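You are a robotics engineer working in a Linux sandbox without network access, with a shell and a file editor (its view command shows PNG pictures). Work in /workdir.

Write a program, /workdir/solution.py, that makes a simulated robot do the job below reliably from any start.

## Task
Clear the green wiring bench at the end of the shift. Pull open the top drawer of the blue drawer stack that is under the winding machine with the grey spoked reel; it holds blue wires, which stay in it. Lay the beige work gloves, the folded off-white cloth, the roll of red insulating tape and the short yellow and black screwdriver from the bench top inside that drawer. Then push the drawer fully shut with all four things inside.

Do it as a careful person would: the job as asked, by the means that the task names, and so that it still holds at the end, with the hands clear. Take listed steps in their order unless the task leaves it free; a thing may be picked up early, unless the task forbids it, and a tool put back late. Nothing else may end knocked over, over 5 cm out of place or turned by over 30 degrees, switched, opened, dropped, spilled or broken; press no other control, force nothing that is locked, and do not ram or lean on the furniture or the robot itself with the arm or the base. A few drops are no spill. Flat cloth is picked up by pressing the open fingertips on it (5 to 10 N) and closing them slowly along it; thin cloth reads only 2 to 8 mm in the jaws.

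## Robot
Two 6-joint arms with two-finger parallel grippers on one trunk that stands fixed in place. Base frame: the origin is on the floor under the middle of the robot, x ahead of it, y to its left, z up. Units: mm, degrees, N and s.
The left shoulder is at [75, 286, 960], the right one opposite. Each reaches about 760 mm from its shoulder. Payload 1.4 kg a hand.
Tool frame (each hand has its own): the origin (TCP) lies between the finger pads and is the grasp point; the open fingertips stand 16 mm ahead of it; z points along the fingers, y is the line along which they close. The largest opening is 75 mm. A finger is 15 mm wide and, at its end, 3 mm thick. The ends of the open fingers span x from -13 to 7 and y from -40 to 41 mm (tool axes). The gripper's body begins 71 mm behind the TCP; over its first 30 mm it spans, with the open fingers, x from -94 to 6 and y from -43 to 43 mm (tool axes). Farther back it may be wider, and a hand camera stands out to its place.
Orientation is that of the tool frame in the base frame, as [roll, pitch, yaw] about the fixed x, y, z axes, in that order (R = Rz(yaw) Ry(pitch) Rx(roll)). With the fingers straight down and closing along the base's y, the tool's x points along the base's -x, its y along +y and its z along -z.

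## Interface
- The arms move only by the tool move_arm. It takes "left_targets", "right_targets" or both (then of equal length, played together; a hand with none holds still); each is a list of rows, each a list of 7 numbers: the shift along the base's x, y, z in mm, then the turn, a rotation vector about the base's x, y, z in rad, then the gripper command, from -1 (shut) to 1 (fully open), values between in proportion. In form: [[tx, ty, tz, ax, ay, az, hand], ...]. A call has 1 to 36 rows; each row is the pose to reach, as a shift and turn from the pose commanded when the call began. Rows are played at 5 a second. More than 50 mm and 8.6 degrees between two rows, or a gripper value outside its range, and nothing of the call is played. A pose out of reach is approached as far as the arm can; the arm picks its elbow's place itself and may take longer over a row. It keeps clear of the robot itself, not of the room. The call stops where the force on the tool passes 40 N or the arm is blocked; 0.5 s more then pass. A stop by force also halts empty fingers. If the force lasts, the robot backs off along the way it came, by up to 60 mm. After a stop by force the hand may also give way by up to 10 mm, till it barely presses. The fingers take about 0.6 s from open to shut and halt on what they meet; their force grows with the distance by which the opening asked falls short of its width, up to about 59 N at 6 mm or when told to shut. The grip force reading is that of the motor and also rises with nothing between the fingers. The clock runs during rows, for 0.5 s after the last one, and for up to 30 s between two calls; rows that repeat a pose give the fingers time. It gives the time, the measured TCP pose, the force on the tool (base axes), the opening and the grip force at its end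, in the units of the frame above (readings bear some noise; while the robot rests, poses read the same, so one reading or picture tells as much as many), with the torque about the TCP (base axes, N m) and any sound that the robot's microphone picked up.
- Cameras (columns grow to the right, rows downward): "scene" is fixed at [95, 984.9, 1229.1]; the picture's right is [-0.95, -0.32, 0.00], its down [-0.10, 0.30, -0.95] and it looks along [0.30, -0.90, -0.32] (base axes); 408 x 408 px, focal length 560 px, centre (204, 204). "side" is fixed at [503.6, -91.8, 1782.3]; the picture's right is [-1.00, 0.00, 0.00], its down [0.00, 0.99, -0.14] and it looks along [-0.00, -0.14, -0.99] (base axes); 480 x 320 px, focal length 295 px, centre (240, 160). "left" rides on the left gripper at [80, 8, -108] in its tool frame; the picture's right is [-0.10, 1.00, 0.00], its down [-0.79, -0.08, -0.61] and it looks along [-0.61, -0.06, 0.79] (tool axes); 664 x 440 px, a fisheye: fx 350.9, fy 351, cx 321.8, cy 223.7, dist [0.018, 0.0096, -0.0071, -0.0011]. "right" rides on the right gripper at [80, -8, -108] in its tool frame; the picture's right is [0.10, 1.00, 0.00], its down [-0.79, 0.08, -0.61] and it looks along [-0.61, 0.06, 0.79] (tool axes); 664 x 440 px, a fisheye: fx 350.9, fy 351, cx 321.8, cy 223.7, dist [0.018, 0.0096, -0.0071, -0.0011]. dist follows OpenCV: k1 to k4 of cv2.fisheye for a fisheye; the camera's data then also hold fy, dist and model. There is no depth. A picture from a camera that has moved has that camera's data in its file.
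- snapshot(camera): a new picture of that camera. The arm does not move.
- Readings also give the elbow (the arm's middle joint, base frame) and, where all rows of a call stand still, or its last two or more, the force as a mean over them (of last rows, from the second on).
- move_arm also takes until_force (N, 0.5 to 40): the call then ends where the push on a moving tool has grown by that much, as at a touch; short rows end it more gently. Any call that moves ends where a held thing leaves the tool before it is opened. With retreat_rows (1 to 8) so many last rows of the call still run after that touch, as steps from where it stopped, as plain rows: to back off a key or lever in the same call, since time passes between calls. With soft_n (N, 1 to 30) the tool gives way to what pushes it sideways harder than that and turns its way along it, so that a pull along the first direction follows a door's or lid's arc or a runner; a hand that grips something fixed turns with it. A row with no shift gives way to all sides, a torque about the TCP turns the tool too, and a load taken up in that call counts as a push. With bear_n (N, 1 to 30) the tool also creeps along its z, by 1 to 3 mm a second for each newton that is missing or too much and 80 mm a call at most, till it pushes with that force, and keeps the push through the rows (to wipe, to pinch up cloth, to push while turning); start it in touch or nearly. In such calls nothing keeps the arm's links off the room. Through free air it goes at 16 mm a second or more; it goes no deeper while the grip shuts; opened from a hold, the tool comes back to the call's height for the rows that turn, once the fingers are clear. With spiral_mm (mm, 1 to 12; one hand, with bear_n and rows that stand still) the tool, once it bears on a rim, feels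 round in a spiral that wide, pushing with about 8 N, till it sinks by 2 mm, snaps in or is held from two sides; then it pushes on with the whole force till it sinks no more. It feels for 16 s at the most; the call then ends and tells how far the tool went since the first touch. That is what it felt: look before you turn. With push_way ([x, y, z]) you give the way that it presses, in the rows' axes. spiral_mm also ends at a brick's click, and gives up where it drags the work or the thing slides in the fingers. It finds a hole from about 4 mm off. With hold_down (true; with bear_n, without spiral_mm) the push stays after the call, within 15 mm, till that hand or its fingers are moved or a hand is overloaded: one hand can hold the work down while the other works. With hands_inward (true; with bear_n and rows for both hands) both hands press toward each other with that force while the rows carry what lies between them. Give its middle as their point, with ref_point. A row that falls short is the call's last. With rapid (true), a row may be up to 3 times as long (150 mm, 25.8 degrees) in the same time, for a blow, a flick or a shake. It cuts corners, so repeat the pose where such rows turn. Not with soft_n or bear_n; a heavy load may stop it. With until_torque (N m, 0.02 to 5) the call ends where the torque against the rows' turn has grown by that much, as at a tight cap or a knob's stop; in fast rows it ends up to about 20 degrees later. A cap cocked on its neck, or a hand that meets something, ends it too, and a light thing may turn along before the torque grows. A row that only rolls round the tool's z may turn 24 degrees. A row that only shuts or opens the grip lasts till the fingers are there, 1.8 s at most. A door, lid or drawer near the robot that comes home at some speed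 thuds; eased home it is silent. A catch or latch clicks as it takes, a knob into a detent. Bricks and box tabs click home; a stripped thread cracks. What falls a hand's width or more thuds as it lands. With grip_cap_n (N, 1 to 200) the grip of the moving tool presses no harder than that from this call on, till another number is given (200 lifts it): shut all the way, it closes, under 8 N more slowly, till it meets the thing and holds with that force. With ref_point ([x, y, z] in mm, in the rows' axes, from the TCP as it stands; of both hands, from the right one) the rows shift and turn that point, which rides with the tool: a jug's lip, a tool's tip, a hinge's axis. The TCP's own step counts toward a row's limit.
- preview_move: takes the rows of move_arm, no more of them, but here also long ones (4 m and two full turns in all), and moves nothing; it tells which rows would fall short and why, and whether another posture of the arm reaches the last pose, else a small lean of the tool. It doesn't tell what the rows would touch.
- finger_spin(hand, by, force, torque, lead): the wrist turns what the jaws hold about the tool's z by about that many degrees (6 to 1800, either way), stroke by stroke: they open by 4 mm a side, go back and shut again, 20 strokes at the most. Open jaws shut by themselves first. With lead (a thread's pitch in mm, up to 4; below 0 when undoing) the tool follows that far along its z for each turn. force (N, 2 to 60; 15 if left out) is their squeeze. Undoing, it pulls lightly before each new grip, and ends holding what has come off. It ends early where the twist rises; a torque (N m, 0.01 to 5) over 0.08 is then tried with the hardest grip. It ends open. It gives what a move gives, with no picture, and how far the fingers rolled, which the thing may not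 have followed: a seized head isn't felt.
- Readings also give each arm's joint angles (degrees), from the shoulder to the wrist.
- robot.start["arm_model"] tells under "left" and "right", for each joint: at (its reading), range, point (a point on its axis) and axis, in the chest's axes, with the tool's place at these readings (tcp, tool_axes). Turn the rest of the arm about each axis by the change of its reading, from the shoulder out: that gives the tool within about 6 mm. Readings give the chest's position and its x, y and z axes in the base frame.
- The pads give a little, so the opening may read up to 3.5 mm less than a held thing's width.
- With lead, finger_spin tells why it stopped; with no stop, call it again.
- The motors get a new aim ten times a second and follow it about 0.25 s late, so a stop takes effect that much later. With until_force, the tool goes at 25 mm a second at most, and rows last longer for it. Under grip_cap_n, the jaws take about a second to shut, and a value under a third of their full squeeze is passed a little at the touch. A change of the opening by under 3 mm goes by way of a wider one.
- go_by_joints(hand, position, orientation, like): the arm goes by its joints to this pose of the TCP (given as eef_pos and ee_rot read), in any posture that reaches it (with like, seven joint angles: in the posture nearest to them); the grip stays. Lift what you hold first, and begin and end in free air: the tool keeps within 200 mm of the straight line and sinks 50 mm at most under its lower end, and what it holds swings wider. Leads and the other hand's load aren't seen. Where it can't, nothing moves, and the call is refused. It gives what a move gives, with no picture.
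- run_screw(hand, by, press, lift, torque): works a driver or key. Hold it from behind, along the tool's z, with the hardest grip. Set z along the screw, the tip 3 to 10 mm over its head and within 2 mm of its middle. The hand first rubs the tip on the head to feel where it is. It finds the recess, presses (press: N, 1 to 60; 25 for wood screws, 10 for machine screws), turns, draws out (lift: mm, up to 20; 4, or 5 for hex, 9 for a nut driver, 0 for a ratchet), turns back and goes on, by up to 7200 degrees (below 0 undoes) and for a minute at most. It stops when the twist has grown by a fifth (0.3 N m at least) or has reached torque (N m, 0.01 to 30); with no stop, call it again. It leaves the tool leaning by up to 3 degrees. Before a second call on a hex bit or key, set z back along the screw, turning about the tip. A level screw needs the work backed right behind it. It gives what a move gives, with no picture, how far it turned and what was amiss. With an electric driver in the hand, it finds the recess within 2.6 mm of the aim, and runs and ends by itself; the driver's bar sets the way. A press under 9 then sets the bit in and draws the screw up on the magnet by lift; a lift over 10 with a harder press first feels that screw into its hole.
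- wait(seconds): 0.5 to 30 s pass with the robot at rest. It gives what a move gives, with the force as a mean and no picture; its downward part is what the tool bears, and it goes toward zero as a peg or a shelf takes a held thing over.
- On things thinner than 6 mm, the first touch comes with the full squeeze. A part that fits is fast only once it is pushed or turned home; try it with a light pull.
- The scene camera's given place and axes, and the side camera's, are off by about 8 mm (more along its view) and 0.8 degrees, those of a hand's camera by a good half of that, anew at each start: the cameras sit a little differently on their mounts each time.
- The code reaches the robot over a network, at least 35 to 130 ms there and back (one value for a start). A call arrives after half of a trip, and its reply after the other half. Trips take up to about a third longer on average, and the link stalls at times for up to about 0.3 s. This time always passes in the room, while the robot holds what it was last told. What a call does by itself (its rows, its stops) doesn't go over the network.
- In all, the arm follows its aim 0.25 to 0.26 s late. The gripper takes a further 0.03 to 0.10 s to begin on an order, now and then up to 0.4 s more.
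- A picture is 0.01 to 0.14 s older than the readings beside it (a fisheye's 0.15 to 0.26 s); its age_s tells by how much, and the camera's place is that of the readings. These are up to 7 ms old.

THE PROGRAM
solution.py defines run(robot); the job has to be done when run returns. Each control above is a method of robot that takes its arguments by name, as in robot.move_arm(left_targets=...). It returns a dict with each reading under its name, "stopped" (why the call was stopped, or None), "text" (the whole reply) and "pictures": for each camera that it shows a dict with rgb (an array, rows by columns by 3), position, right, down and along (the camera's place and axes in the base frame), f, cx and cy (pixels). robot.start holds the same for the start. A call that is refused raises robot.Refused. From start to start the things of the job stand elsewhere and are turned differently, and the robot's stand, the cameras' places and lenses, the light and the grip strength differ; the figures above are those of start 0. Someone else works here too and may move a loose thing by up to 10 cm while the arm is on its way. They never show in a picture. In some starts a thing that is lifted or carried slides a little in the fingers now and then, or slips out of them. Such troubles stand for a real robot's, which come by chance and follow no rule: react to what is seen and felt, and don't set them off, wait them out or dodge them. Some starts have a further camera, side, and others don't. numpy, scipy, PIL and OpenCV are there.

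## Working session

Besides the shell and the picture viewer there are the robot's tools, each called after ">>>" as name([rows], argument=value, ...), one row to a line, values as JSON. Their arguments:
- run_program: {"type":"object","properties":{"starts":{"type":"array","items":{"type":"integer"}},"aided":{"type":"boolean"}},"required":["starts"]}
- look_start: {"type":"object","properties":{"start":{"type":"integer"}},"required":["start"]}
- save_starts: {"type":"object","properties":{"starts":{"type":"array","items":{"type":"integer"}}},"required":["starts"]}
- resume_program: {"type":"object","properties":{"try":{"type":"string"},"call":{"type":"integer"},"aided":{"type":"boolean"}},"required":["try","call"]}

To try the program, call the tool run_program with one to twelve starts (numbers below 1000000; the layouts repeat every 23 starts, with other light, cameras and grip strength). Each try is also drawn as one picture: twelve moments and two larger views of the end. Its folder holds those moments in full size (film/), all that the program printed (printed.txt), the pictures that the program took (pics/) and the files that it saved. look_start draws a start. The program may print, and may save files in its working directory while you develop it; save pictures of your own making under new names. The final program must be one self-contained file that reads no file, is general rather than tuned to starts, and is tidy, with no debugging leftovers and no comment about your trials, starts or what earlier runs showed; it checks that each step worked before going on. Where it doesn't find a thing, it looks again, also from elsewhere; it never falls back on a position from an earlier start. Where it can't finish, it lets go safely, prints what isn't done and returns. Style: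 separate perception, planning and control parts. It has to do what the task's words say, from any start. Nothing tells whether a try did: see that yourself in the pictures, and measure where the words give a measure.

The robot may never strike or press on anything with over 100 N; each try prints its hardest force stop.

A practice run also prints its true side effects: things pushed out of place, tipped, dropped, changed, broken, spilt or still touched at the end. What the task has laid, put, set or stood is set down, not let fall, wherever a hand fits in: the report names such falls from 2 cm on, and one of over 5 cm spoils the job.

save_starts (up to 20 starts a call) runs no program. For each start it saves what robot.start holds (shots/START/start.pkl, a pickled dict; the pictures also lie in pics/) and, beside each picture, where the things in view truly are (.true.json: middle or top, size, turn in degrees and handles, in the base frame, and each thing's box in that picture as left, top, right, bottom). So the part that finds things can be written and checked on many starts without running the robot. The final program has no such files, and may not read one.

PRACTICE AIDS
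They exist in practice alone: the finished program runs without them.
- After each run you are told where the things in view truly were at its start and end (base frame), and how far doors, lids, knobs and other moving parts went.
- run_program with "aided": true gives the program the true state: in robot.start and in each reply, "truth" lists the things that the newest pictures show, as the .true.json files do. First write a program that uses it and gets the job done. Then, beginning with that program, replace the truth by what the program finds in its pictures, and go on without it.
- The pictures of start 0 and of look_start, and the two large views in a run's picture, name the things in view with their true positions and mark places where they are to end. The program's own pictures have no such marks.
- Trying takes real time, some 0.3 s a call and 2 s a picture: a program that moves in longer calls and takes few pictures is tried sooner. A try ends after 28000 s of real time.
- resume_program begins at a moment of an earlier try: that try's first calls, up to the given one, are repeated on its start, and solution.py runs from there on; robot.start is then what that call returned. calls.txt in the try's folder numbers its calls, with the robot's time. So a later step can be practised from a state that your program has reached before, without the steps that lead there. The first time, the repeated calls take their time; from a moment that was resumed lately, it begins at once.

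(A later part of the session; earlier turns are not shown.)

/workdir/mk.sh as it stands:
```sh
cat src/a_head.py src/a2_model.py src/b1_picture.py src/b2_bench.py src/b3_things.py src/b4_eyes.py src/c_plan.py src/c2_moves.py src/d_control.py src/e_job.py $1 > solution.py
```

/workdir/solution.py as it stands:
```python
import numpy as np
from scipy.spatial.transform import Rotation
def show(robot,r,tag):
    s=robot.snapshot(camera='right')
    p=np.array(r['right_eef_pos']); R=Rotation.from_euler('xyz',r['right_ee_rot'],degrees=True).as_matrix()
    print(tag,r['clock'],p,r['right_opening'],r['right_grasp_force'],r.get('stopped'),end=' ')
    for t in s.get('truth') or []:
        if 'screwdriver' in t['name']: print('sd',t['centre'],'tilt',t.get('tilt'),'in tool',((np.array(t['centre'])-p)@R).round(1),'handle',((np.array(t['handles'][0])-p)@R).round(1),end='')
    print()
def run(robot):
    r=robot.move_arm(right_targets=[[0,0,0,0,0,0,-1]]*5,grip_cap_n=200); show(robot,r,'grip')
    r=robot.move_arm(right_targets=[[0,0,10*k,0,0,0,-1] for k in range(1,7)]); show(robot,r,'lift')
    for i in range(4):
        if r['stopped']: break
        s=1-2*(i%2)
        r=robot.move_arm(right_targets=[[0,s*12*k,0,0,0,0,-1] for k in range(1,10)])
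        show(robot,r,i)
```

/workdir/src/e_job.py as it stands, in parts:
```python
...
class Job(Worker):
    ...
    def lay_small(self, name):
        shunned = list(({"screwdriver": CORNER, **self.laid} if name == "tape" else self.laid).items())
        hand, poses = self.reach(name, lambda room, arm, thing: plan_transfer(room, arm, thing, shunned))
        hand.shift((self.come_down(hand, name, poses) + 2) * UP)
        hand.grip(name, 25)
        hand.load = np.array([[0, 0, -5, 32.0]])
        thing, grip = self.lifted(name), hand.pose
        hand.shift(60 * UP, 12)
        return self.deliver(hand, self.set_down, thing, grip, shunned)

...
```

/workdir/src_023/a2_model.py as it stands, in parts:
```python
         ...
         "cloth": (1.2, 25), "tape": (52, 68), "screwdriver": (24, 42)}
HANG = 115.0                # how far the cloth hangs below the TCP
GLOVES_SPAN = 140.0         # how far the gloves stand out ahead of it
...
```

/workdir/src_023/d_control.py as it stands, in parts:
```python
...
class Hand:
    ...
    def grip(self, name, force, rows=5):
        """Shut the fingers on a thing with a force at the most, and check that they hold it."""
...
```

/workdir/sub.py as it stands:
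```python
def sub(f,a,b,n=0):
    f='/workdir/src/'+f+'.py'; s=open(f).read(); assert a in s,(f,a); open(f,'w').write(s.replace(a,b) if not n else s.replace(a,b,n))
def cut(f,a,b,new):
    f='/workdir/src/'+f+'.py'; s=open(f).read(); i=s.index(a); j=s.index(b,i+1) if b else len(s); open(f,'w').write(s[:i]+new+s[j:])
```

>>> resume_program(try="022_start110", call=208, aided=true)

```text
start 110: the program ran to its end; ended at 364 s after 6 calls; force stops 0; side effects: stubby screwdriver was let fall 3 cm into its place; picture: runs/031_start110/film.png
truly, at the start (base frame, mm): blue wire drawer middle [746.0, 190.0, 641.0], slid to 0.0 (shut 0.0, open 400.0); work gloves middle [604.0, -67.0, 813.0], turned 90.0 degrees; wiping cloth middle [830.0, -230.0, 803.0], its own corners [[896.0, -296.0, 801.0], [897.0, -290.0, 803.0], [893.0, -291.0, 804.0], [889.0, -295.0, 806.0]], 27% lying open; insulating tape middle [626.0, 182.0, 809.0], turned -154.0 degrees; stubby screwdriver middle [587.0, -339.0, 816.0], turned 180.0 degrees
truly, at the end (base frame, mm): blue wire drawer middle [371.0, 190.0, 641.0], slid to 374.7 (shut 0.0, open 400.0); work gloves middle [486.0, 254.0, 632.0], turned 91.0 degrees; blue wire drawer top [415.0, 190.0, 605.0], turned -90.0 degrees; wiping cloth middle [452.0, 171.0, 647.0], its own corners [[469.0, 254.0, 653.0], [495.0, 204.0, 660.0], [493.0, 189.0, 655.0], [479.0, 183.0, 651.0]], 17% lying open; insulating tape middle [419.0, 19.0, 614.0], turned 147.0 degrees; stubby screwdriver middle [579.0, -360.0, 817.0], turned -179.0 degrees; terminal crimper power switch middle [747.0, -450.0, 1030.0], turned to 0.0 degrees (shut 0.0, open 90.0); terminal crimper ram middle [818.0, -480.0, 925.0], slid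 to -0.0 (shut 0.0, open 22.0); terminal crimper crimp button middle [752.0, -520.0, 1035.0], slid to -0.0 (shut 0.0, open 4.0)
truly, parts that move: blue wire drawer slides from 0 (shut) to 400 (open) mm: 0 at the start, 0 to 374.7 on the way, 374.7 at the end; lead coiler zero button slides from 0 (shut) to 4 (open) mm: -0 at the start, -0 to -0 on the way, -0 at the end; gland drawer slides from 0 (shut) to 400 (open) mm: 0 at the start, 0 to 0 on the way, 0 at the end; bearing heater power switch turns from 0 (shut) to 90 (open) degrees: 0 at the start, 0 to 0 on the way, 0 at the end; solder drawer slides from 0 (shut) to 400 (open) mm: 0 at the start, 0 to 0 on the way, 0 at the end; bearing heater start button slides from 0 (shut) to 4 (open) mm: -0 at the start, -0 to -0 on the way, -0 at the end; lead coiler crank turns from 0 (shut) to 360 (open) degrees: 0 at the start, 0 to 0 on the way, 0 at the end; terminal crimper power switch turns from 0 (shut) to 90 (open) degrees: 0 at the start, 0 to 0 on the way, 0 at the end
grip 360.4 [ 602.7 -337.7  813.7] 34.7 53.1 None sd [587.0, -339.0, 816.0] tilt 0 in tool [12.9 -1.2 -9.2] handle [-10.2  -1.4   2.7]
lift 362.3 [ 595.5 -337.4  855.1] 26.1 0.0 None sd [580.0, -355.0, 818.0] tilt 27 in tool [ 30.  -17.1  27.1] handle [  6.4 -16.4  38.1]
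0 363.4 [ 596.7 -325.2  856.5] 0.0 41.2 stopped in row 3 (right hand): the held thing left the tool; the commanded pose is now the measured one sd [579.0, -360.0, 817.0] tilt 42 in tool [ 33.7 -34.1  28.1] handle [  9.7 -33.7  38.3]
```

```bash
cd /workdir; head -c 600 solution.py | head -3; sed -n 158,163p runs/015_start55/calls.txt; grep -B12 -m1 "slipped" runs/015_start55/log.txt | cut -c1-150 | sed 's/  */ /g' | head -9
```

```text
import numpy as np
from scipy.spatial.transform import Rotation
def show(robot,r,tag):
158 265.2 s move_arm
159 266.0 s move_arm
160 268.8 s move_arm
161 270.6 s move_arm
162 273.9 s move_arm
163 275.3 s move_arm
 #154 262s r n3 d=[ 0. 0. -21.] p=[-486. -70.9 838.7] F=[-1.7 1.3 2.6] o=57.8 g=0 
 #155 263s r n1 d=[ 0.2 -0.4 -7. ] p=[-486.2 -71.9 831.9] F=[0.4 0.1 2.2] o=57.8 g=0 
 #156 264s r n1 d=[ 0.4 0.1 -7. ] p=[-485.8 -70.7 824.6] F=[ 0.9 -1.7 1.9] o=57.8 g=0 
 #157 264s r n1 d=[ 0.1 -0.5 -7. ] p=[-485.5 -71.5 819.2] F=[-1.1 1.2 4.5] o=57.8 g=0 
 #158 265s r n1 d=[-0. -0.1 -7. ] p=[-485.5 -71.8 818.3] F=[-3.7 5.6 13.1] o=57.8 g=0 
 press 7.7 [-486.4 -72.1 814.2] aim [-486.5 -72. 803.1]
 #159 266s r n1 d=[0. 0. 9.7] p=[-485.4 -71.4 819.1] F=[-0.4 -0.2 0.8] o=57.8 g=0 
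 #160 269s r n5 d=[0. 0. 0.] p=[-485.4 -71.9 819.2] F=[-0.7 0. 1.1] o=34.4 g=21 
 grip screwdriver 34.4
```

>>> resume_program(try="015_start55", call=159, aided=true)

```text
start 55: the program ran to its end; ended at 273 s after 6 calls; force stops 0; side effects: stubby screwdriver on the floor; line gloves was dropped, not set down; stubby screwdriver was dropped, not set down; work gloves was let fall 15 cm into its place; picture: runs/032_start55/film.png
truly, at the start (base frame, mm): blue wire drawer middle [803.0, -181.0, 641.0], slid to 0.0 (shut 0.0, open 400.0); work gloves middle [521.0, -263.0, 813.0], turned 45.0 degrees; wiping cloth middle [566.0, -538.0, 803.0], its own corners [[565.0, -631.0, 801.0], [570.0, -627.0, 803.0], [567.0, -625.0, 804.0], [562.0, -625.0, 806.0]], 27% lying open; insulating tape middle [751.0, -69.0, 809.0], turned 11.0 degrees; stubby screwdriver middle [349.0, -424.0, 816.0], turned -178.0 degrees; terminal crimper power switch middle [351.0, -634.0, 1030.0], turned to 0.0 degrees (shut 0.0, open 90.0); terminal crimper crimp button middle [305.0, -687.0, 1035.0], slid to -0.0 (shut 0.0, open 4.0)
truly, at the end (base frame, mm): blue wire drawer middle [538.0, 84.0, 641.0], slid to 374.3 (shut 0.0, open 400.0); work gloves middle [567.0, 147.0, 622.0], turned 48.0 degrees; blue wire drawer top [570.0, 52.0, 605.0], turned -135.0 degrees; wiping cloth middle [563.0, 67.0, 648.0], its own corners [[528.0, 116.0, 638.0], [535.0, 87.0, 643.0], [541.0, 81.0, 638.0], [543.0, 55.0, 637.0]], 19% lying open; insulating tape middle [510.0, -46.0, 614.0], turned -36.0 degrees; stubby screwdriver middle [266.0, -652.0, 68.0], turned 83.0 degrees; terminal crimper power switch middle [351.0, -634.0, 1030.0], turned to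 0.0 degrees (shut 0.0, open 90.0); terminal crimper ram middle [380.0, -706.0, 925.0], slid to -0.0 (shut 0.0, open 22.0); terminal crimper crimp button middle [305.0, -687.0, 1035.0], slid to -0.0 (shut 0.0, open 4.0); lead coiler zero button middle [793.0, -242.0, 870.0], slid to -0.0 (shut 0.0, open 4.0)
truly, parts that move: blue wire drawer slides from 0 (shut) to 400 (open) mm: 0 at the start, 0 to 374.3 on the way, 374.3 at the end; terminal crimper power switch turns from 0 (shut) to 90 (open) degrees: 0 at the start, 0 to 0 on the way, 0 at the end; terminal crimper crimp button slides from 0 (shut) to 4 (open) mm: -0 at the start, -0 to -0 on the way, -0 at the end; terminal crimper ram slides from 0 (shut) to 22 (open) mm: -0 at the start, -0 to -0 on the way, -0 at the end; lead coiler zero button slides from 0 (shut) to 4 (open) mm: -0 at the start, -0 to -0 on the way, -0 at the end; gland drawer slides from 0 (shut) to 400 (open) mm: 0 at the start, 0 to 0 on the way, 0 at the end; bearing heater power switch turns from 0 (shut) to 90 (open) degrees: 0 at the start, 0 to 0 on the way, 0 at the end; lead coiler crank turns from 0 (shut) to 360 (open) degrees: 0 at the start, 0 to 0 on the way, 0 at the end
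grip 267.8 [ 357.5 -424.6  819.3] 33.8 55.2 None sd [349.0, -423.0, 817.0] tilt 2 in tool [ 8.3  1.4 -3.1] handle [-12.3   3.1  12.8]
lift 269.9 [ 351.5 -422.3  870.4] 33.8 54.8 None sd [342.0, -421.0, 867.0] tilt 2 in tool [ 9.8  1.1 -2.5] handle [-11.2   3.8  12.8]
0 273.0 [ 355.6 -317.6  876.9] 0.0 39.5 stopped in row 9 (right hand): the held thing left the tool; the commanded pose is now the measured one sd [230.0, -647.0, 25.0] tilt 147 in tool [ 582.7 -320.9  638.3] handle [ 595.7 -340.3  626.1]
```

```bash
cd /workdir; cp /tmp/final_023.py solution.py; cat > t49.py <<'E'
import pickle,glob,numpy as np,sys,re
np.set_printoptions(precision=0,suppress=True)
out={'tape':[],'screwdriver':[]}
for d in sorted(glob.glob('runs/01[6-9]_*')+glob.glob('runs/02[0-4]_*')+[g for a in sys.argv[1:] for g in glob.glob('runs/'+a+'_*')]):
    try: L=open(d+'/log.txt').read().split('\n')
    except: continue
    plan=None
    for l in L:
        if 'plan_set_down' in l:
            m=re.findall(r'\[([^\]]*)\]',l); plan=float(m[0].split()[2]); pz=None
        elif l.startswith('    press') and plan:
            pz=float(re.findall(r'\[([^\]]*)\]',l)[0].split()[2]) if pz is None else pz
        elif 'laid' in l and plan and l.split()[1] in out:
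            m=re.findall(r'\[([^\]]*)\]',l)
            if len(m)>1 and pz:
                z=float(m[1].split()[2]); n=l.split()[1]
                out[n].append((d[5:].replace('_start',':'),round(pz-plan-(z-(614 if n=='tape' else 621)))))
            plan=None
for n in out: print(n,' '.join(f'{a}={b}' for a,b in out[n]))
E
python t49.py
```

```text
tape 016:51=15 016:55=1 016:56=10 016:77=-3 016:94=-5 016:95=9 019:107=1 019:56=30 019:94=-10 020:100=-2 020:118=6 020:69=4 020:75=0 020:81=7 020:84=-13 021:141=2 021:70=-8 021:73=-2 021:74=-2 021:76=2 021:79=1 021:82=1 021:83=1 021:85=1 021:86=0 021:87=32 021:89=3 022:104=1 022:110=0 022:112=0 022:117=-6 022:123=-1 022:164=-7 022:92=1 022:98=-3 024:236=-1 024:240=4 024:241=-4
screwdriver 016:51=37 016:55=-1 016:56=13 016:77=1 016:94=-6 016:95=4 019:107=-4 019:56=2 019:94=30 020:100=-12 020:118=0 020:69=10 020:75=18 020:81=-7 020:84=-5 021:141=-28 021:70=61 021:73=12 021:74=19 021:76=0 021:79=-1 021:82=50 021:83=16 021:85=2 021:86=8 021:87=0 021:89=3 022:104=1 022:110=-6 022:112=-2 022:117=21 022:123=-1 022:164=2 022:92=4 022:98=6 024:236=0 024:240=-4 024:241=1
```

```bash
cd /workdir; python - <<'E'
from sub import *
sub('e_job',"        hand.grip(name, 25)\n","        hand.grip(name, SQUEEZES[name])\n")
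sub('a2_model',"HANG = 115.0 ","SQUEEZES = {\"tape\": 200, \"screwdriver\": 25}     # N; a round handle would shoot out of a hard grip\nHANG = 115.0 ")
E
sh mk.sh; awk 'length>120{print FILENAME": "FNR": "length}' solution.py; grep -n -B3 -A2 "^SQUEEZES" solution.py; python -c "import solution"; rm -rf __pycache__ src_023; cp -r src src_033; cp solution.py /tmp/final_033.py; cp solution.py final_033.py.txt
```

```text
204-THINGS = ("gloves", "cloth", "tape", "screwdriver")
205-GRIPS = {"handle": (5, 20), "wall": (1, 12), "gloves": (12, 42),       # openings that tell a good grip
206-         "cloth": (1.2, 25), "tape": (52, 68), "screwdriver": (24, 42)}
207:SQUEEZES = {"tape": 200, "screwdriver": 25}     # N; a round handle would shoot out of a hard grip
208-HANG = 115.0                # how far the cloth hangs below the TCP
209-GLOVES_SPAN = 140.0         # how far the gloves stand out ahead of it
```

>>> run_program(starts=[242,243,244,245,246,247,248,249,250,251,252], aided=false)

```text
start 242: the program ran to its end; ended at 426 s after 243 calls; force stops 0; side effects: none; picture: runs/033_start242/film.png
truly, at the start (base frame, mm): blue wire drawer middle [803.0, -110.0, 641.0], slid to 0.0 (shut 0.0, open 400.0); work gloves middle [521.0, -192.0, 813.0], turned 45.0 degrees; wiping cloth middle [566.0, -467.0, 803.0], its own corners [[565.0, -560.0, 801.0], [570.0, -556.0, 803.0], [567.0, -554.0, 804.0], [562.0, -554.0, 806.0]], 27% lying open; insulating tape middle [716.0, -43.0, 809.0], turned -60.0 degrees; stubby screwdriver middle [337.0, -386.0, 816.0], turned 168.0 degrees; terminal crimper power switch middle [351.0, -564.0, 1030.0], turned to 0.0 degrees (shut 0.0, open 90.0); terminal crimper crimp button middle [305.0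, -617.0, 1035.0], slid to -0.0 (shut 0.0, open 4.0); terminal crimper ram middle [380.0, -635.0, 925.0], slid to -0.0 (shut 0.0, open 22.0)
truly, at the end (base frame, mm): blue wire drawer middle [802.0, -109.0, 641.0], slid to 1.0 (shut 0.0, open 400.0); work gloves middle [936.0, -152.0, 632.0], turned 41.0 degrees; wiping cloth middle [823.0, -182.0, 638.0], its own corners [[790.0, -168.0, 606.0], [792.0, -175.0, 607.0], [793.0, -180.0, 608.0], [775.0, -181.0, 606.0]], 17% lying open; insulating tape middle [718.0, -245.0, 614.0], turned -29.0 degrees; stubby screwdriver middle [800.0, -295.0, 621.0], turned 150.0 degrees; terminal crimper crimp button middle [305.0, -617.0, 1035.0], slid to -0.0 (shut 0.0, open 4.0); terminal crimper power switch middle [351.0, -564.0, 1030.0], turned to 0.0 degrees (shut 0.0, open 90.0); motor wire middle [12.0, -717.0, 807.0], turned -135.0 degrees; motor wire middle [34.0, -738.0, 807.0], turned -132.0 degrees; terminal crimper ram middle [380.0, -635.0, 925.0], slid to -0.0 (shut 0.0, open 22.0); motor wire middle [54.0, -758.0, 807.0], turned -137.0 degrees; wire tray middle [42.0, -750.0, 807.0], turned -135.0 degrees; motor wire middle [75.0, -782.0, 807.0], turned -138.0 degrees; fume extractor power switch middle [189.0, -910.0, 858.0], turned to 0.0 degrees (shut 0.0, open 90.0)
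truly, parts that move: blue wire drawer slides from 0 (shut) to 400 (open) mm: 0 at the start, 0 to 376.8 on the way, 1 at the end; terminal crimper power switch turns from 0 (shut) to 90 (open) degrees: 0 at the start, 0 to 0 on the way, 0 at the end; terminal crimper crimp button slides from 0 (shut) to 4 (open) mm: -0 at the start, -0 to -0 on the way, -0 at the end; terminal crimper ram slides from 0 (shut) to 22 (open) mm: -0 at the start, -0 to -0 on the way, -0 at the end; fume extractor power switch turns from 0 (shut) to 90 (open) degrees: 0 at the start, 0 to 0 on the way, 0 at the end; lead coiler zero button slides from 0 (shut) to 4 (open) mm: -0 at the start, -0 to -0 on the way, -0 at the end; gland drawer slides from 0 (shut) to 400 (open) mm: 0 at the start, 0 to 0 on the way, 0 at the end; solder drawer slides from 0 (shut) to 400 (open) mm: 0 at the start, 0 to 0 on the way, 0 at the end
The bench is cleared and the drawer is shut.

start 243: the program ran to its end; ended at 394 s after 228 calls; force stops 2, the hardest at 45 N; side effects: none; picture: runs/033_start243/film.png
truly, at the start (base frame, mm): blue wire drawer middle [732.0, -181.0, 641.0], slid to 0.0 (shut 0.0, open 400.0); work gloves middle [450.0, -263.0, 813.0], turned 45.0 degrees; wiping cloth middle [495.0, -538.0, 803.0], its own corners [[494.0, -631.0, 801.0], [499.0, -627.0, 803.0], [496.0, -625.0, 804.0], [491.0, -625.0, 806.0]], 27% lying open; insulating tape middle [648.0, -111.0, 809.0], turned 105.0 degrees; stubby screwdriver middle [353.0, -480.0, 816.0], turned 98.0 degrees; terminal crimper power switch middle [281.0, -634.0, 1030.0], turned to 0.0 degrees (shut 0.0, open 90.0); lead coiler zero button middle [723.0, -242.0, 870.0], slid to -0.0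 (shut 0.0, open 4.0); terminal crimper crimp button middle [235.0, -687.0, 1035.0], slid to -0.0 (shut 0.0, open 4.0)
truly, at the end (base frame, mm): blue wire drawer middle [731.0, -180.0, 641.0], slid to 1.2 (shut 0.0, open 400.0); work gloves middle [863.0, -238.0, 632.0], turned 37.0 degrees; wiping cloth middle [812.0, -180.0, 630.0], its own corners [[792.0, -128.0, 606.0], [794.0, -131.0, 606.0], [787.0, -116.0, 610.0], [780.0, -126.0, 606.0]], 22% lying open; insulating tape middle [675.0, -313.0, 614.0], turned 49.0 degrees; stubby screwdriver middle [741.0, -379.0, 621.0], turned -41.0 degrees; terminal crimper power switch middle [281.0, -634.0, 1030.0], turned to 0.0 degrees (shut 0.0, open 90.0); terminal crimper crimp button middle [235.0, -687.0, 1035.0], slid to -0.0 (shut 0.0, open 4.0); terminal crimper ram middle [310.0, -706.0, 925.0], slid to -0.0 (shut 0.0, open 22.0); motor wire middle [-59.0, -788.0, 807.0], turned -135.0 degrees; motor wire middle [-37.0, -808.0, 807.0], turned -132.0 degrees; motor wire middle [-16.0, -828.0, 807.0], turned -137.0 degrees; wire tray middle [-28.0, -820.0, 807.0], turned -135.0 degrees; motor wire middle [5.0, -853.0, 807.0], turned -138.0 degrees
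truly, parts that move: blue wire drawer slides from 0 (shut) to 400 (open) mm: 0 at the start, 0 to 375.2 on the way, 1.2 at the end; terminal crimper power switch turns from 0 (shut) to 90 (open) degrees: 0 at the start, 0 to 0 on the way, 0 at the end; lead coiler zero button slides from 0 (shut) to 4 (open) mm: -0 at the start, -0 to -0 on the way, -0 at the end; terminal crimper crimp button slides from 0 (shut) to 4 (open) mm: -0 at the start, -0 to -0 on the way, -0 at the end; terminal crimper ram slides from 0 (shut) to 22 (open) mm: -0 at the start, -0 to -0 on the way, -0 at the end; gland drawer slides from 0 (shut) to 400 (open) mm: 0 at the start, 0 to 0 on the way, 0 at the end; bearing heater power switch turns from 0 (shut) to 90 (open) degrees: 0 at the start, 0 to 0 on the way, 0 at the end; lead coiler crank turns from 0 (shut) to 360 (open) degrees: 0 at the start, 0 to 0 on the way, 0 at the end
the right arm was stopped: stopped in row 16 (right hand): the force on the tool passed its limit at 40 N (the readings are from after the stop); the commanded pose is now the measured one
the right arm was stopped: stopped in row 4 (right hand): the force on the tool passed its limit at 45 N (the readings are from after the stop); the commanded pose is now the measured one
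the screwdriver has moved
The bench is cleared and the drawer is shut.

start 244: the program ran to its end; ended at 397 s after 229 calls; force stops 0; side effects: none; picture: runs/033_start244/film.png
truly, at the start (base frame, mm): blue wire drawer middle [732.0, -181.0, 641.0], slid to 0.0 (shut 0.0, open 400.0); work gloves middle [450.0, -263.0, 813.0], turned 45.0 degrees; wiping cloth middle [495.0, -538.0, 803.0], its own corners [[494.0, -631.0, 801.0], [499.0, -627.0, 803.0], [496.0, -625.0, 804.0], [491.0, -625.0, 806.0]], 27% lying open; insulating tape middle [679.0, -103.0, 809.0], turned -18.0 degrees; stubby screwdriver middle [267.0, -464.0, 816.0], turned 94.0 degrees; terminal crimper power switch middle [281.0, -634.0, 1030.0], turned to 0.0 degrees (shut 0.0, open 90.0); lead coiler zero button middle [723.0, -242.0, 870.0], slid to -0.0 (shut 0.0, open 4.0)
truly, at the end (base frame, mm): blue wire drawer middle [732.0, -181.0, 641.0], slid to 0.4 (shut 0.0, open 400.0); work gloves middle [865.0, -233.0, 632.0], turned 39.0 degrees; wiping cloth middle [819.0, -177.0, 632.0], its own corners [[787.0, -149.0, 606.0], [789.0, -157.0, 607.0], [781.0, -153.0, 608.0], [772.0, -155.0, 606.0]], 20% lying open; insulating tape middle [679.0, -308.0, 614.0], turned -76.0 degrees; stubby screwdriver middle [711.0, -342.0, 629.0], turned 132.0 degrees; terminal crimper power switch middle [281.0, -634.0, 1030.0], turned to 0.0 degrees (shut 0.0, open 90.0); terminal crimper crimp button middle [235.0, -687.0, 1035.0], slid to -0.0 (shut 0.0, open 4.0); terminal crimper ram middle [310.0, -706.0, 925.0], slid to -0.0 (shut 0.0, open 22.0); motor wire middle [-59.0, -788.0, 807.0], turned -135.0 degrees; motor wire middle [-37.0, -808.0, 807.0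], turned -132.0 degrees; motor wire middle [-16.0, -828.0, 807.0], turned -137.0 degrees; wire tray middle [-28.0, -820.0, 807.0], turned -135.0 degrees; motor wire middle [5.0, -853.0, 807.0], turned -138.0 degrees
truly, parts that move: blue wire drawer slides from 0 (shut) to 400 (open) mm: 0 at the start, 0 to 375.9 on the way, 0.4 at the end; terminal crimper power switch turns from 0 (shut) to 90 (open) degrees: 0 at the start, 0 to 0 on the way, 0 at the end; lead coiler zero button slides from 0 (shut) to 4 (open) mm: -0 at the start, -0 to -0 on the way, -0 at the end; terminal crimper ram slides from 0 (shut) to 22 (open) mm: -0 at the start, -0 to -0 on the way, -0 at the end; gland drawer slides from 0 (shut) to 400 (open) mm: 0 at the start, 0 to 0 on the way, 0 at the end; bearing heater power switch turns from 0 (shut) to 90 (open) degrees: 0 at the start, 0 to 0 on the way, 0 at the end; solder drawer slides from 0 (shut) to 400 (open) mm: 0 at the start, 0 to 0 on the way, 0 at the end; terminal crimper crimp button slides from 0 (shut) to 4 (open) mm: -0 at the start, -0 to -0 on the way, -0 at the end
the screwdriver has moved
The bench is cleared and the drawer is shut.

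start 245: the program ran to its end; ended at 467 s after 263 calls; force stops 0; side effects: none; picture: runs/033_start245/film.png
truly, at the start (base frame, mm): blue wire drawer middle [746.0, 190.0, 641.0], slid to 0.0 (shut 0.0, open 400.0); work gloves middle [604.0, -67.0, 813.0], turned 90.0 degrees; wiping cloth middle [830.0, -230.0, 803.0], its own corners [[896.0, -296.0, 801.0], [897.0, -290.0, 803.0], [893.0, -291.0, 804.0], [889.0, -295.0, 806.0]], 27% lying open; insulating tape middle [642.0, 267.0, 809.0], turned -34.0 degrees; stubby screwdriver middle [655.0, -292.0, 816.0], turned -128.0 degrees
truly, at the end (base frame, mm): blue wire drawer middle [746.0, 190.0, 641.0], slid to 0.0 (shut 0.0, open 400.0); work gloves middle [870.0, 247.0, 632.0], turned 85.0 degrees; wiping cloth middle [849.0, 198.0, 657.0], its own corners [[915.0, 196.0, 672.0], [920.0, 192.0, 670.0], [922.0, 178.0, 658.0], [920.0, 168.0, 656.0]], 21% lying open; insulating tape middle [796.0, 20.0, 614.0], turned -116.0 degrees; stubby screwdriver middle [872.0, 57.0, 621.0], turned -165.0 degrees
truly, parts that move: blue wire drawer slides from 0 (shut) to 400 (open) mm: 0 at the start, 0 to 374.2 on the way, 0 at the end; lead coiler zero button slides from 0 (shut) to 4 (open) mm: -0 at the start, -0 to -0 on the way, -0 at the end; gland drawer slides from 0 (shut) to 400 (open) mm: 0 at the start, 0 to 0 on the way, 0 at the end; bearing heater power switch turns from 0 (shut) to 90 (open) degrees: 0 at the start, 0 to 0 on the way, 0 at the end; solder drawer slides from 0 (shut) to 400 (open) mm: 0 at the start, 0 to 0 on the way, 0 at the end; bearing heater start button slides from 0 (shut) to 4 (open) mm: -0 at the start, -0 to -0 on the way,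 -0 at the end; lead coiler crank turns from 0 (shut) to 360 (open) degrees: 0 at the start, 0 to 0 on the way, 0 at the end; terminal crimper power switch turns from 0 (shut) to 90 (open) degrees: 0 at the start, 0 to 0 on the way, 0 at the end
the cloth is out of reach
The bench is cleared and the drawer is shut.

start 246: the program ran to its end; ended at 395 s after 210 calls; force stops 0; side effects: none; picture: runs/033_start246/film.png
truly, at the start (base frame, mm): blue wire drawer middle [732.0, -181.0, 641.0], slid to 0.0 (shut 0.0, open 400.0); work gloves middle [450.0, -263.0, 813.0], turned 45.0 degrees; wiping cloth middle [495.0, -538.0, 803.0], its own corners [[494.0, -631.0, 801.0], [499.0, -627.0, 803.0], [496.0, -625.0, 804.0], [491.0, -625.0, 806.0]], 27% lying open; insulating tape middle [655.0, -151.0, 809.0], turned 76.0 degrees; stubby screwdriver middle [283.0, -423.0, 816.0], turned -170.0 degrees; terminal crimper power switch middle [281.0, -634.0, 1030.0], turned to 0.0 degrees (shut 0.0, open 90.0); terminal crimper crimp button middle [235.0, -687.0, 1035.0], slid to -0.0 (shut 0.0, open 4.0); lead coiler zero button middle [723.0, -242.0, 870.0], slid to -0.0 (shut 0.0, open 4.0)
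truly, at the end (base frame, mm): blue wire drawer middle [732.0, -180.0, 641.0], slid to 0.5 (shut 0.0, open 400.0); work gloves middle [859.0, -226.0, 632.0], turned 38.0 degrees; wiping cloth middle [806.0, -184.0, 635.0], its own corners [[792.0, -121.0, 606.0], [792.0, -128.0, 606.0], [789.0, -140.0, 606.0], [772.0, -155.0, 606.0]], 22% lying open; insulating tape middle [672.0, -315.0, 614.0], turned 17.0 degrees; stubby screwdriver middle [729.0, -384.0, 621.0], turned -59.0 degrees; terminal crimper power switch middle [281.0, -634.0, 1030.0], turned to 0.0 degrees (shut 0.0, open 90.0); terminal crimper crimp button middle [235.0, -687.0, 1035.0], slid to -0.0 (shut 0.0, open 4.0); terminal crimper ram middle [310.0, -706.0, 925.0], slid to -0.0 (shut 0.0, open 22.0); motor wire middle [-59.0, -788.0, 807.0], turned -135.0 degrees; motor wire middle [-37.0, -808.0, 807.0], turned -132.0 degrees; motor wire middle [-16.0, -828.0, 807.0], turned -137.0 degrees; wire tray middle [-28.0, -820.0, 807.0], turned -135.0 degrees; motor wire middle [5.0, -853.0, 807.0], turned -138.0 degrees
truly, parts that move: blue wire drawer slides from 0 (shut) to 400 (open) mm: 0 at the start, 0 to 372.4 on the way, 0.5 at the end; terminal crimper power switch turns from 0 (shut) to 90 (open) degrees: 0 at the start, 0 to 0 on the way, 0 at the end; terminal crimper crimp button slides from 0 (shut) to 4 (open) mm: -0 at the start, -0 to -0 on the way, -0 at the end; lead coiler zero button slides from 0 (shut) to 4 (open) mm: -0 at the start, -0 to -0 on the way, -0 at the end; terminal crimper ram slides from 0 (shut) to 22 (open) mm: -0 at the start, -0 to -0 on the way, -0 at the end; gland drawer slides from 0 (shut) to 400 (open) mm: 0 at the start, 0 to 0 on the way, 0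 at the end; bearing heater power switch turns from 0 (shut) to 90 (open) degrees: 0 at the start, 0 to 0 on the way, 0 at the end; lead coiler crank turns from 0 (shut) to 360 (open) degrees: 0 at the start, 0 to 0 on the way, 0 at the end
the screwdriver has moved
The bench is cleared and the drawer is shut.

start 247: the program ran to its end; ended at 408 s after 237 calls; force stops 0; side effects: none; picture: runs/033_start247/film.png
truly, at the start (base frame, mm): blue wire drawer middle [732.0, -181.0, 641.0], slid to 0.0 (shut 0.0, open 400.0); work gloves middle [450.0, -263.0, 813.0], turned 45.0 degrees; wiping cloth middle [495.0, -538.0, 803.0], its own corners [[494.0, -631.0, 801.0], [499.0, -627.0, 803.0], [496.0, -625.0, 804.0], [491.0, -625.0, 806.0]], 27% lying open; insulating tape middle [686.0, -157.0, 809.0], turned 14.0 degrees; stubby screwdriver middle [264.0, -431.0, 816.0], turned 124.0 degrees; terminal crimper ram middle [310.0, -706.0, 925.0], slid to -0.0 (shut 0.0, open 22.0)
truly, at the end (base frame, mm): blue wire drawer middle [732.0, -181.0, 641.0], slid to 0.2 (shut 0.0, open 400.0); work gloves middle [864.0, -232.0, 632.0], turned 37.0 degrees; wiping cloth middle [812.0, -179.0, 636.0], its own corners [[787.0, -152.0, 606.0], [811.0, -161.0, 606.0], [820.0, -169.0, 606.0], [778.0, -163.0, 606.0]], 20% lying open; insulating tape middle [704.0, -299.0, 614.0], turned -8.0 degrees; stubby screwdriver middle [736.0, -382.0, 621.0], turned -58.0 degrees; terminal crimper power switch middle [281.0, -634.0, 1030.0], turned to 0.0 degrees (shut 0.0, open 90.0); terminal crimper ram middle [310.0, -706.0, 925.0], slid to -0.0 (shut 0.0, open 22.0); motor wire middle [-59.0, -788.0, 807.0], turned -135.0 degrees; motor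 wire middle [-37.0, -808.0, 807.0], turned -132.0 degrees; motor wire middle [-16.0, -828.0, 807.0], turned -137.0 degrees; wire tray middle [-28.0, -820.0, 807.0], turned -135.0 degrees; motor wire middle [5.0, -853.0, 807.0], turned -138.0 degrees
truly, parts that move: blue wire drawer slides from 0 (shut) to 400 (open) mm: 0 at the start, 0 to 375.5 on the way, 0.2 at the end; terminal crimper ram slides from 0 (shut) to 22 (open) mm: -0 at the start, -0 to -0 on the way, -0 at the end; lead coiler zero button slides from 0 (shut) to 4 (open) mm: -0 at the start, -0 to -0 on the way, -0 at the end; gland drawer slides from 0 (shut) to 400 (open) mm: 0 at the start, 0 to 0 on the way, 0 at the end; bearing heater power switch turns from 0 (shut) to 90 (open) degrees: 0 at the start, 0 to 0 on the way, 0 at the end; bearing heater start button slides from 0 (shut) to 4 (open) mm: -0 at the start, -0 to -0 on the way, -0 at the end; solder drawer slides from 0 (shut) to 400 (open) mm: 0 at the start, 0 to 0 on the way, 0 at the end; terminal crimper power switch turns from 0 (shut) to 90 (open) degrees: 0 at the start, 0 to 0 on the way, 0 at the end
the screwdriver has moved
The bench is cleared and the drawer is shut.

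start 248: the program ran to its end; ended at 532 s after 293 calls; force stops 0; side effects: none; picture: runs/033_start248/film.png
truly, at the start (base frame, mm): blue wire drawer middle [746.0, 190.0, 641.0], slid to 0.0 (shut 0.0, open 400.0); work gloves middle [604.0, -67.0, 813.0], turned 90.0 degrees; wiping cloth middle [830.0, -230.0, 803.0], its own corners [[896.0, -296.0, 801.0], [897.0, -290.0, 803.0], [893.0, -291.0, 804.0], [889.0, -295.0, 806.0]], 27% lying open; insulating tape middle [626.0, 182.0, 809.0], turned -154.0 degrees; stubby screwdriver middle [587.0, -339.0, 816.0], turned 180.0 degrees
truly, at the end (base frame, mm): blue wire drawer middle [746.0, 190.0, 641.0], slid to 0.0 (shut 0.0, open 400.0); work gloves middle [872.0, 246.0, 632.0], turned 87.0 degrees; wiping cloth middle [832.0, 195.0, 654.0], its own corners [[877.0, 264.0, 657.0], [879.0, 212.0, 670.0], [857.0, 189.0, 652.0], [828.0, 190.0, 641.0]], 16% lying open; insulating tape middle [811.0, 47.0, 614.0], turned 154.0 degrees; stubby screwdriver middle [868.0, 58.0, 628.0], turned -178.0 degrees
truly, parts that move: blue wire drawer slides from 0 (shut) to 400 (open) mm: 0 at the start, 0 to 377.9 on the way, 0 at the end; lead coiler zero button slides from 0 (shut) to 4 (open) mm: -0 at the start, -0 to -0 on the way, -0 at the end; gland drawer slides from 0 (shut) to 400 (open) mm: 0 at the start, 0 to 0 on the way, 0 at the end; bearing heater power switch turns from 0 (shut) to 90 (open) degrees: 0 at the start, 0 to 0 on the way, 0 at the end; solder drawer slides from 0 (shut) to 400 (open) mm: 0 at the start, 0 to 0 on the way, 0 at the end; bearing heater start button slides from 0 (shut) to 4 (open) mm: -0 at the start, -0 to -0 on the way, -0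 at the end; lead coiler crank turns from 0 (shut) to 360 (open) degrees: 0 at the start, 0 to 0 on the way, 0 at the end; terminal crimper power switch turns from 0 (shut) to 90 (open) degrees: 0 at the start, 0 to 0 on the way, 0 at the end
The bench is cleared and the drawer is shut.

start 249: the program ran to its end; ended at 417 s after 236 calls; force stops 0; side effects: none; picture: runs/033_start249/film.png
truly, at the start (base frame, mm): blue wire drawer middle [768.0, -145.0, 641.0], slid to 0.0 (shut 0.0, open 400.0); work gloves middle [486.0, -228.0, 813.0], turned 45.0 degrees; wiping cloth middle [530.0, -503.0, 803.0], its own corners [[530.0, -595.0, 801.0], [535.0, -592.0, 803.0], [531.0, -589.0, 804.0], [526.0, -590.0, 806.0]], 27% lying open; insulating tape middle [697.0, 12.0, 809.0], turned -28.0 degrees; stubby screwdriver middle [311.0, -424.0, 816.0], turned 71.0 degrees; terminal crimper power switch middle [316.0, -599.0, 1030.0], turned to 0.0 degrees (shut 0.0, open 90.0); terminal crimper crimp button middle [270.0, -652.0, 1035.0], slid to -0.0 (shut 0.0, open 4.0); terminal crimper ram middle [345.0, -670.0, 925.0], slid to -0.0 (shut 0.0, open 22.0); motor wire middle [-24.0, -752.0, 807.0], turned -135.0 degrees; motor wire middle [-1.0, -773.0, 807.0], turned -132.0 degrees; motor wire middle [19.0, -793.0, 807.0], turned -137.0 degrees; wire tray middle [7.0, -785.0, 807.0], turned -135.0 degrees; motor wire middle [40.0, -817.0, 807.0], turned -138.0 degrees
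truly, at the end (base frame, mm): blue wire drawer middle [767.0, -145.0, 641.0], slid to 1.0 (shut 0.0, open 400.0); work gloves middle [897.0, -185.0, 632.0], turned 44.0 degrees; wiping cloth middle [812.0, -150.0, 629.0], its own corners [[812.0, -97.0, 612.0], [871.0, -184.0, 654.0], [840.0, -164.0, 606.0], [810.0, -106.0, 613.0]], 22% lying open; insulating tape middle [711.0, -269.0, 614.0], turned -61.0 degrees; stubby screwdriver middle [748.0, -315.0, 621.0], turned 58.0 degrees; terminal crimper crimp button middle [270.0, -652.0, 1035.0], slid to -0.0 (shut 0.0, open 4.0); terminal crimper power switch middle [316.0, -599.0, 1030.0], turned to 0.0 degrees (shut 0.0, open 90.0); terminal crimper ram middle [345.0, -670.0, 925.0], slid to -0.0 (shut 0.0, open 22.0); motor wire middle [-24.0, -752.0, 807.0], turned -135.0 degrees; motor wire middle [-1.0, -773.0, 807.0], turned -132.0 degrees; motor wire middle [19.0, -793.0, 807.0], turned -137.0 degrees; wire tray middle [7.0, -785.0, 807.0], turned -135.0 degrees; motor wire middle [40.0, -817.0, 807.0], turned -138.0 degrees
truly, parts that move: blue wire drawer slides from 0 (shut) to 400 (open) mm: 0 at the start, 0 to 373.5 on the way, 1 at the end; terminal crimper power switch turns from 0 (shut) to 90 (open) degrees: 0 at the start, 0 to 0 on the way, 0 at the end; terminal crimper crimp button slides from 0 (shut) to 4 (open) mm: -0 at the start, -0 to -0 on the way, -0 at the end; terminal crimper ram slides from 0 (shut) to 22 (open) mm: -0 at the start, -0 to -0 on the way, -0 at the end; lead coiler zero button slides from 0 (shut) to 4 (open) mm: -0 at the start, -0 to -0 on the way, -0 at the end; gland drawer slides from 0 (shut) to 400 (open) mm: 0 at the start, 0 to 0 on the way, 0 at the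 end; bearing heater power switch turns from 0 (shut) to 90 (open) degrees: 0 at the start, 0 to 0 on the way, 0 at the end; lead coiler crank turns from 0 (shut) to 360 (open) degrees: 0 at the start, 0 to 0 on the way, 0 at the end
The bench is cleared and the drawer is shut.

start 250: the program ran to its end; ended at 411 s after 229 calls; force stops 1, the hardest at 47 N; side effects: none; picture: runs/033_start250/film.png
truly, at the start (base frame, mm): blue wire drawer middle [732.0, -322.0, 641.0], slid to 0.0 (shut 0.0, open 400.0); work gloves middle [450.0, -404.0, 813.0], turned 45.0 degrees; wiping cloth middle [495.0, -679.0, 803.0], its own corners [[494.0, -772.0, 801.0], [499.0, -768.0, 803.0], [496.0, -766.0, 804.0], [491.0, -766.0, 806.0]], 27% lying open; insulating tape middle [730.0, -246.0, 809.0], turned -21.0 degrees; stubby screwdriver middle [260.0, -604.0, 816.0], turned -140.0 degrees; terminal crimper power switch middle [281.0, -776.0, 1030.0], turned to 0.0 degrees (shut 0.0, open 90.0); terminal crimper ram middle [310.0, -847.0, 925.0], slid to -0.0 (shut 0.0, open 22.0)
truly, at the end (base frame, mm): blue wire drawer middle [732.0, -322.0, 641.0], slid to 0.0 (shut 0.0, open 400.0); work gloves middle [893.0, -386.0, 632.0], turned 41.0 degrees; wiping cloth middle [858.0, -335.0, 637.0], its own corners [[901.0, -340.0, 646.0], [920.0, -349.0, 651.0], [943.0, -339.0, 661.0], [941.0, -341.0, 665.0]], 22% lying open; insulating tape middle [720.0, -508.0, 614.0], turned -95.0 degrees; stubby screwdriver middle [665.0, -464.0, 621.0], turned -118.0 degrees; terminal crimper power switch middle [281.0, -776.0, 1030.0], turned to 0.0 degrees (shut 0.0, open 90.0); terminal crimper ram middle [310.0, -847.0, 925.0], slid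 to -0.0 (shut 0.0, open 22.0)
truly, parts that move: blue wire drawer slides from 0 (shut) to 400 (open) mm: 0 at the start, 0 to 376.1 on the way, 0 at the end; terminal crimper power switch turns from 0 (shut) to 90 (open) degrees: 0 at the start, 0 to 0 on the way, 0 at the end; terminal crimper ram slides from 0 (shut) to 22 (open) mm: -0 at the start, -0 to -0 on the way, -0 at the end; lead coiler zero button slides from 0 (shut) to 4 (open) mm: -0 at the start, -0 to -0 on the way, -0 at the end; gland drawer slides from 0 (shut) to 400 (open) mm: 0 at the start, 0 to 0 on the way, 0 at the end; bearing heater power switch turns from 0 (shut) to 90 (open) degrees: 0 at the start, 0 to 0 on the way, 0 at the end; solder drawer slides from 0 (shut) to 400 (open) mm: 0 at the start, 0 to 0 on the way, 0 at the end; terminal crimper crimp button slides from 0 (shut) to 4 (open) mm: -0 at the start, -0 to -0 on the way, -0 at the end
The bench is cleared and the drawer is shut.

start 251: the program ran to its end; ended at 375 s after 219 calls; force stops 0; side effects: none; picture: runs/033_start251/film.png
truly, at the start (base frame, mm): blue wire drawer middle [732.0, -181.0, 641.0], slid to 0.0 (shut 0.0, open 400.0); work gloves middle [450.0, -263.0, 813.0], turned 45.0 degrees; wiping cloth middle [495.0, -538.0, 803.0], its own corners [[494.0, -631.0, 801.0], [499.0, -627.0, 803.0], [496.0, -625.0, 804.0], [491.0, -625.0, 806.0]], 27% lying open; insulating tape middle [704.0, -119.0, 809.0], turned -39.0 degrees; stubby screwdriver middle [303.0, -424.0, 816.0], turned -102.0 degrees; terminal crimper power switch middle [281.0, -634.0, 1030.0], turned to 0.0 degrees (shut 0.0, open 90.0); lead coiler zero button middle [723.0, -242.0, 870.0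], slid to -0.0 (shut 0.0, open 4.0)
truly, at the end (base frame, mm): blue wire drawer middle [732.0, -180.0, 641.0], slid to 0.5 (shut 0.0, open 400.0); work gloves middle [866.0, -225.0, 632.0], turned 39.0 degrees; wiping cloth middle [815.0, -174.0, 632.0], its own corners [[772.0, -184.0, 606.0], [779.0, -194.0, 606.0], [822.0, -188.0, 606.0], [810.0, -194.0, 606.0]], 18% lying open; insulating tape middle [691.0, -299.0, 614.0], turned -82.0 degrees; stubby screwdriver middle [728.0, -367.0, 621.0], turned -47.0 degrees; terminal crimper ram middle [310.0, -706.0, 925.0], slid to -0.0 (shut 0.0, open 22.0); motor wire middle [-59.0, -788.0, 807.0], turned -135.0 degrees; motor wire middle [-37.0, -808.0, 807.0], turned -132.0 degrees; motor wire middle [-16.0, -828.0, 807.0], turned -137.0 degrees; wire tray middle [-28.0, -820.0, 807.0], turned -135.0 degrees; motor wire middle [5.0, -853.0, 807.0], turned -138.0 degrees
truly, parts that move: blue wire drawer slides from 0 (shut) to 400 (open) mm: 0 at the start, 0 to 375.6 on the way, 0.5 at the end; terminal crimper power switch turns from 0 (shut) to 90 (open) degrees: 0 at the start, 0 to 0 on the way, 0 at the end; lead coiler zero button slides from 0 (shut) to 4 (open) mm: -0 at the start, -0 to -0 on the way, -0 at the end; terminal crimper crimp button slides from 0 (shut) to 4 (open) mm: -0 at the start, -0 to -0 on the way, -0 at the end; terminal crimper ram slides from 0 (shut) to 22 (open) mm: -0 at the start, -0 to -0 on the way, -0 at the end; gland drawer slides from 0 (shut) to 400 (open) mm: 0 at the start, 0 to 0 on the way, 0 at the end; solder drawer slides from 0 (shut) to 400 (open) mm: 0 at the start, 0 to 0 on the way, 0 at the end; lead coiler crank turns from 0 (shut) to 360 (open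) degrees: 0 at the start, 0 to 0 on the way, 0 at the end
The bench is cleared and the drawer is shut.

start 252: the program ran to its end; ended at 370 s after 205 calls; force stops 0; side effects: none; picture: runs/033_start252/film.png
truly, at the start (base frame, mm): blue wire drawer middle [732.0, -181.0, 641.0], slid to 0.0 (shut 0.0, open 400.0); work gloves middle [450.0, -263.0, 813.0], turned 45.0 degrees; wiping cloth middle [495.0, -538.0, 803.0], its own corners [[494.0, -631.0, 801.0], [499.0, -627.0, 803.0], [496.0, -625.0, 804.0], [491.0, -625.0, 806.0]], 27% lying open; insulating tape middle [614.0, -108.0, 809.0], turned -109.0 degrees; stubby screwdriver middle [271.0, -453.0, 816.0], turned -80.0 degrees; lead coiler zero button middle [723.0, -242.0, 870.0], slid to -0.0 (shut 0.0, open 4.0); terminal crimper power switch middle [281.0, -634.0, 1030.0], turned to 0.0 degrees (shut 0.0, open 90.0)
truly, at the end (base frame, mm): blue wire drawer middle [732.0, -181.0, 641.0], slid to 0.2 (shut 0.0, open 400.0); work gloves middle [871.0, -234.0, 632.0], turned 38.0 degrees; wiping cloth middle [818.0, -171.0, 629.0], its own corners [[802.0, -81.0, 607.0], [799.0, -84.0, 606.0], [843.0, -209.0, 606.0], [836.0, -210.0, 607.0]], 21% lying open; insulating tape middle [685.0, -313.0, 614.0], turned -169.0 degrees; stubby screwdriver middle [747.0, -377.0, 621.0], turned -43.0 degrees; terminal crimper power switch middle [281.0, -634.0, 1030.0], turned to 0.0 degrees (shut 0.0, open 90.0); terminal crimper crimp button middle [235.0, -687.0, 1035.0], slid to -0.0 (shut 0.0, open 4.0); terminal crimper ram middle [310.0, -706.0, 925.0], slid to -0.0 (shut 0.0, open 22.0); motor wire middle [-59.0, -788.0, 807.0], turned -135.0 degrees; motor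 wire middle [-37.0, -808.0, 807.0], turned -132.0 degrees; motor wire middle [-16.0, -828.0, 807.0], turned -137.0 degrees; wire tray middle [-28.0, -820.0, 807.0], turned -135.0 degrees; motor wire middle [5.0, -853.0, 807.0], turned -138.0 degrees
truly, parts that move: blue wire drawer slides from 0 (shut) to 400 (open) mm: 0 at the start, 0 to 375.7 on the way, 0.2 at the end; lead coiler zero button slides from 0 (shut) to 4 (open) mm: -0 at the start, -0 to -0 on the way, -0 at the end; terminal crimper power switch turns from 0 (shut) to 90 (open) degrees: 0 at the start, 0 to 0 on the way, 0 at the end; terminal crimper crimp button slides from 0 (shut) to 4 (open) mm: -0 at the start, -0 to -0 on the way, -0 at the end; terminal crimper ram slides from 0 (shut) to 22 (open) mm: -0 at the start, -0 to -0 on the way, -0 at the end; gland drawer slides from 0 (shut) to 400 (open) mm: 0 at the start, 0 to 0 on the way, 0 at the end; bearing heater power switch turns from 0 (shut) to 90 (open) degrees: 0 at the start, 0 to 0 on the way, 0 at the end; bearing heater start button slides from 0 (shut) to 4 (open) mm: -0 at the start, -0 to -0 on the way, -0 at the end
The bench is cleared and the drawer is shut.
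```

```bash
cd /workdir; awk '{d=$2-p; p=$2; printf "%s:%s%.1f ", $1, ($4=="snapshot"?"S":""), ($4=="snapshot"?$2:d)}' runs/033_start243/calls.txt; echo; ls runs/033_start243/pics | grep png | tr '\n' ' '
```

```text
1:13.9 2:3.5 3:1.1 4:S18.6 5:1.2 6:0.8 7:S20.7 8:2.2 9:0.7 10:1.2 11:3.2 12:6.2 13:0.8 14:0.7 15:1.8 16:1.4 17:S39.0 18:4.2 19:1.1 20:S44.4 21:7.3 22:S51.7 23:10.3 24:S62.0 25:6.8 26:1.6 27:S70.5 28:1.2 29:0.8 30:1.3 31:0.8 32:0.8 33:0.7 34:0.8 35:0.8 36:0.8 37:0.7 38:0.8 39:0.8 40:0.7 41:0.8 42:0.8 43:0.7 44:0.8 45:2.0 46:1.1 47:7.9 48:1.1 49:2.4 50:0.9 51:3.5 52:0.8 53:1.4 54:3.8 55:1.8 56:2.2 57:3.8 58:1.2 59:S118.6 60:4.4 61:5.8 62:1.1 63:1.5 64:S131.5 65:1.7 66:1.1 67:4.0 68:S138.4 69:2.4 70:0.8 71:0.7 72:S142.4 73:1.3 74:0.8 75:0.7 76:1.2 77:0.8 78:0.7 79:0.8 80:0.7 81:1.0 82:1.0 83:3.8 84:3.7 85:9.2 86:S168.2 87:1.3 88:2.8 89:3.6 90:1.3 91:3.2 92:3.7 93:1.3 94:S185.5 95:7.6 96:1.8 97:S194.9 98:2.2 99:0.8 100:0.7 101:S198.7 102:1.1 103:0.8 104:1.2 105:0.7 106:0.8 107:0.7 108:0.8 109:1.8 110:1.3 111:3.0 112:1.3 113:S212.3 114:5.9 115:S218.3 116:2.3 117:0.7 118:S221.4 119:1.0 120:0.8 121:1.0 122:1.2 123:0.8 124:0.7 125:0.8 126:0.8 127:0.8 128:1.7 129:1.8 130:3.6 131:S236.5 132:1.1 133:3.4 134:0.8 135:0.8 136:0.7 137:0.8 138:0.7 139:0.8 140:0.8 141:0.8 142:0.7 143:0.8 144:0.7 145:0.8 146:0.8 147:1.3 148:1.8 149:3.0 150:3.6 151:S260.8 152:11.5 153:1.4 154:S273.7 155:2.1 156:12.6 157:1.3 158:S289.8 159:2.1 160:0.8 161:0.8 162:S293.5 163:1.5 164:1.2 165:0.7 166:0.8 167:0.8 168:0.7 169:0.8 170:2.8 171:1.8 172:8.8 173:0.7 174:S314.2 175:1.0 176:3.4 177:0.8 178:0.8 179:0.7 180:0.8 181:0.8 182:0.7 183:0.8 184:0.8 185:0.7 186:0.8 187:0.8 188:1.3 189:1.8 190:2.8 191:3.7 192:1.1 193:S337.9 194:9.0 195:3.6 196:1.1 197:S351.7 198:2.1 199:0.7 200:S354.6 201:1.4 202:0.8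 203:0.7 204:1.2 205:0.8 206:2.7 207:5.9 208:1.0 209:1.0 210:1.0 211:0.9 212:1.0 213:1.0 214:0.9 215:1.0 216:1.0 217:0.9 218:1.0 219:1.0 220:1.0 221:1.0 222:0.9 223:0.8 224:1.4 225:0.7 226:1.4 227:S387.1 228:7.0 
000_left.png 000_right.png 000_scene.png 000_side.png 005_left.png 009_left.png 021_left.png 025_left.png 028_left.png 031_left.png 035_left.png 074_left.png 080_right.png 085_right.png 089_right.png 106_right.png 115_right.png 119_right.png 123_right.png 136_right.png 139_right.png 142_right.png 156_right.png 178_right.png 182_right.png 187_right.png 191_right.png 204_right.png 224_right.png 229_left.png 232_left.png 261_left.png 
```

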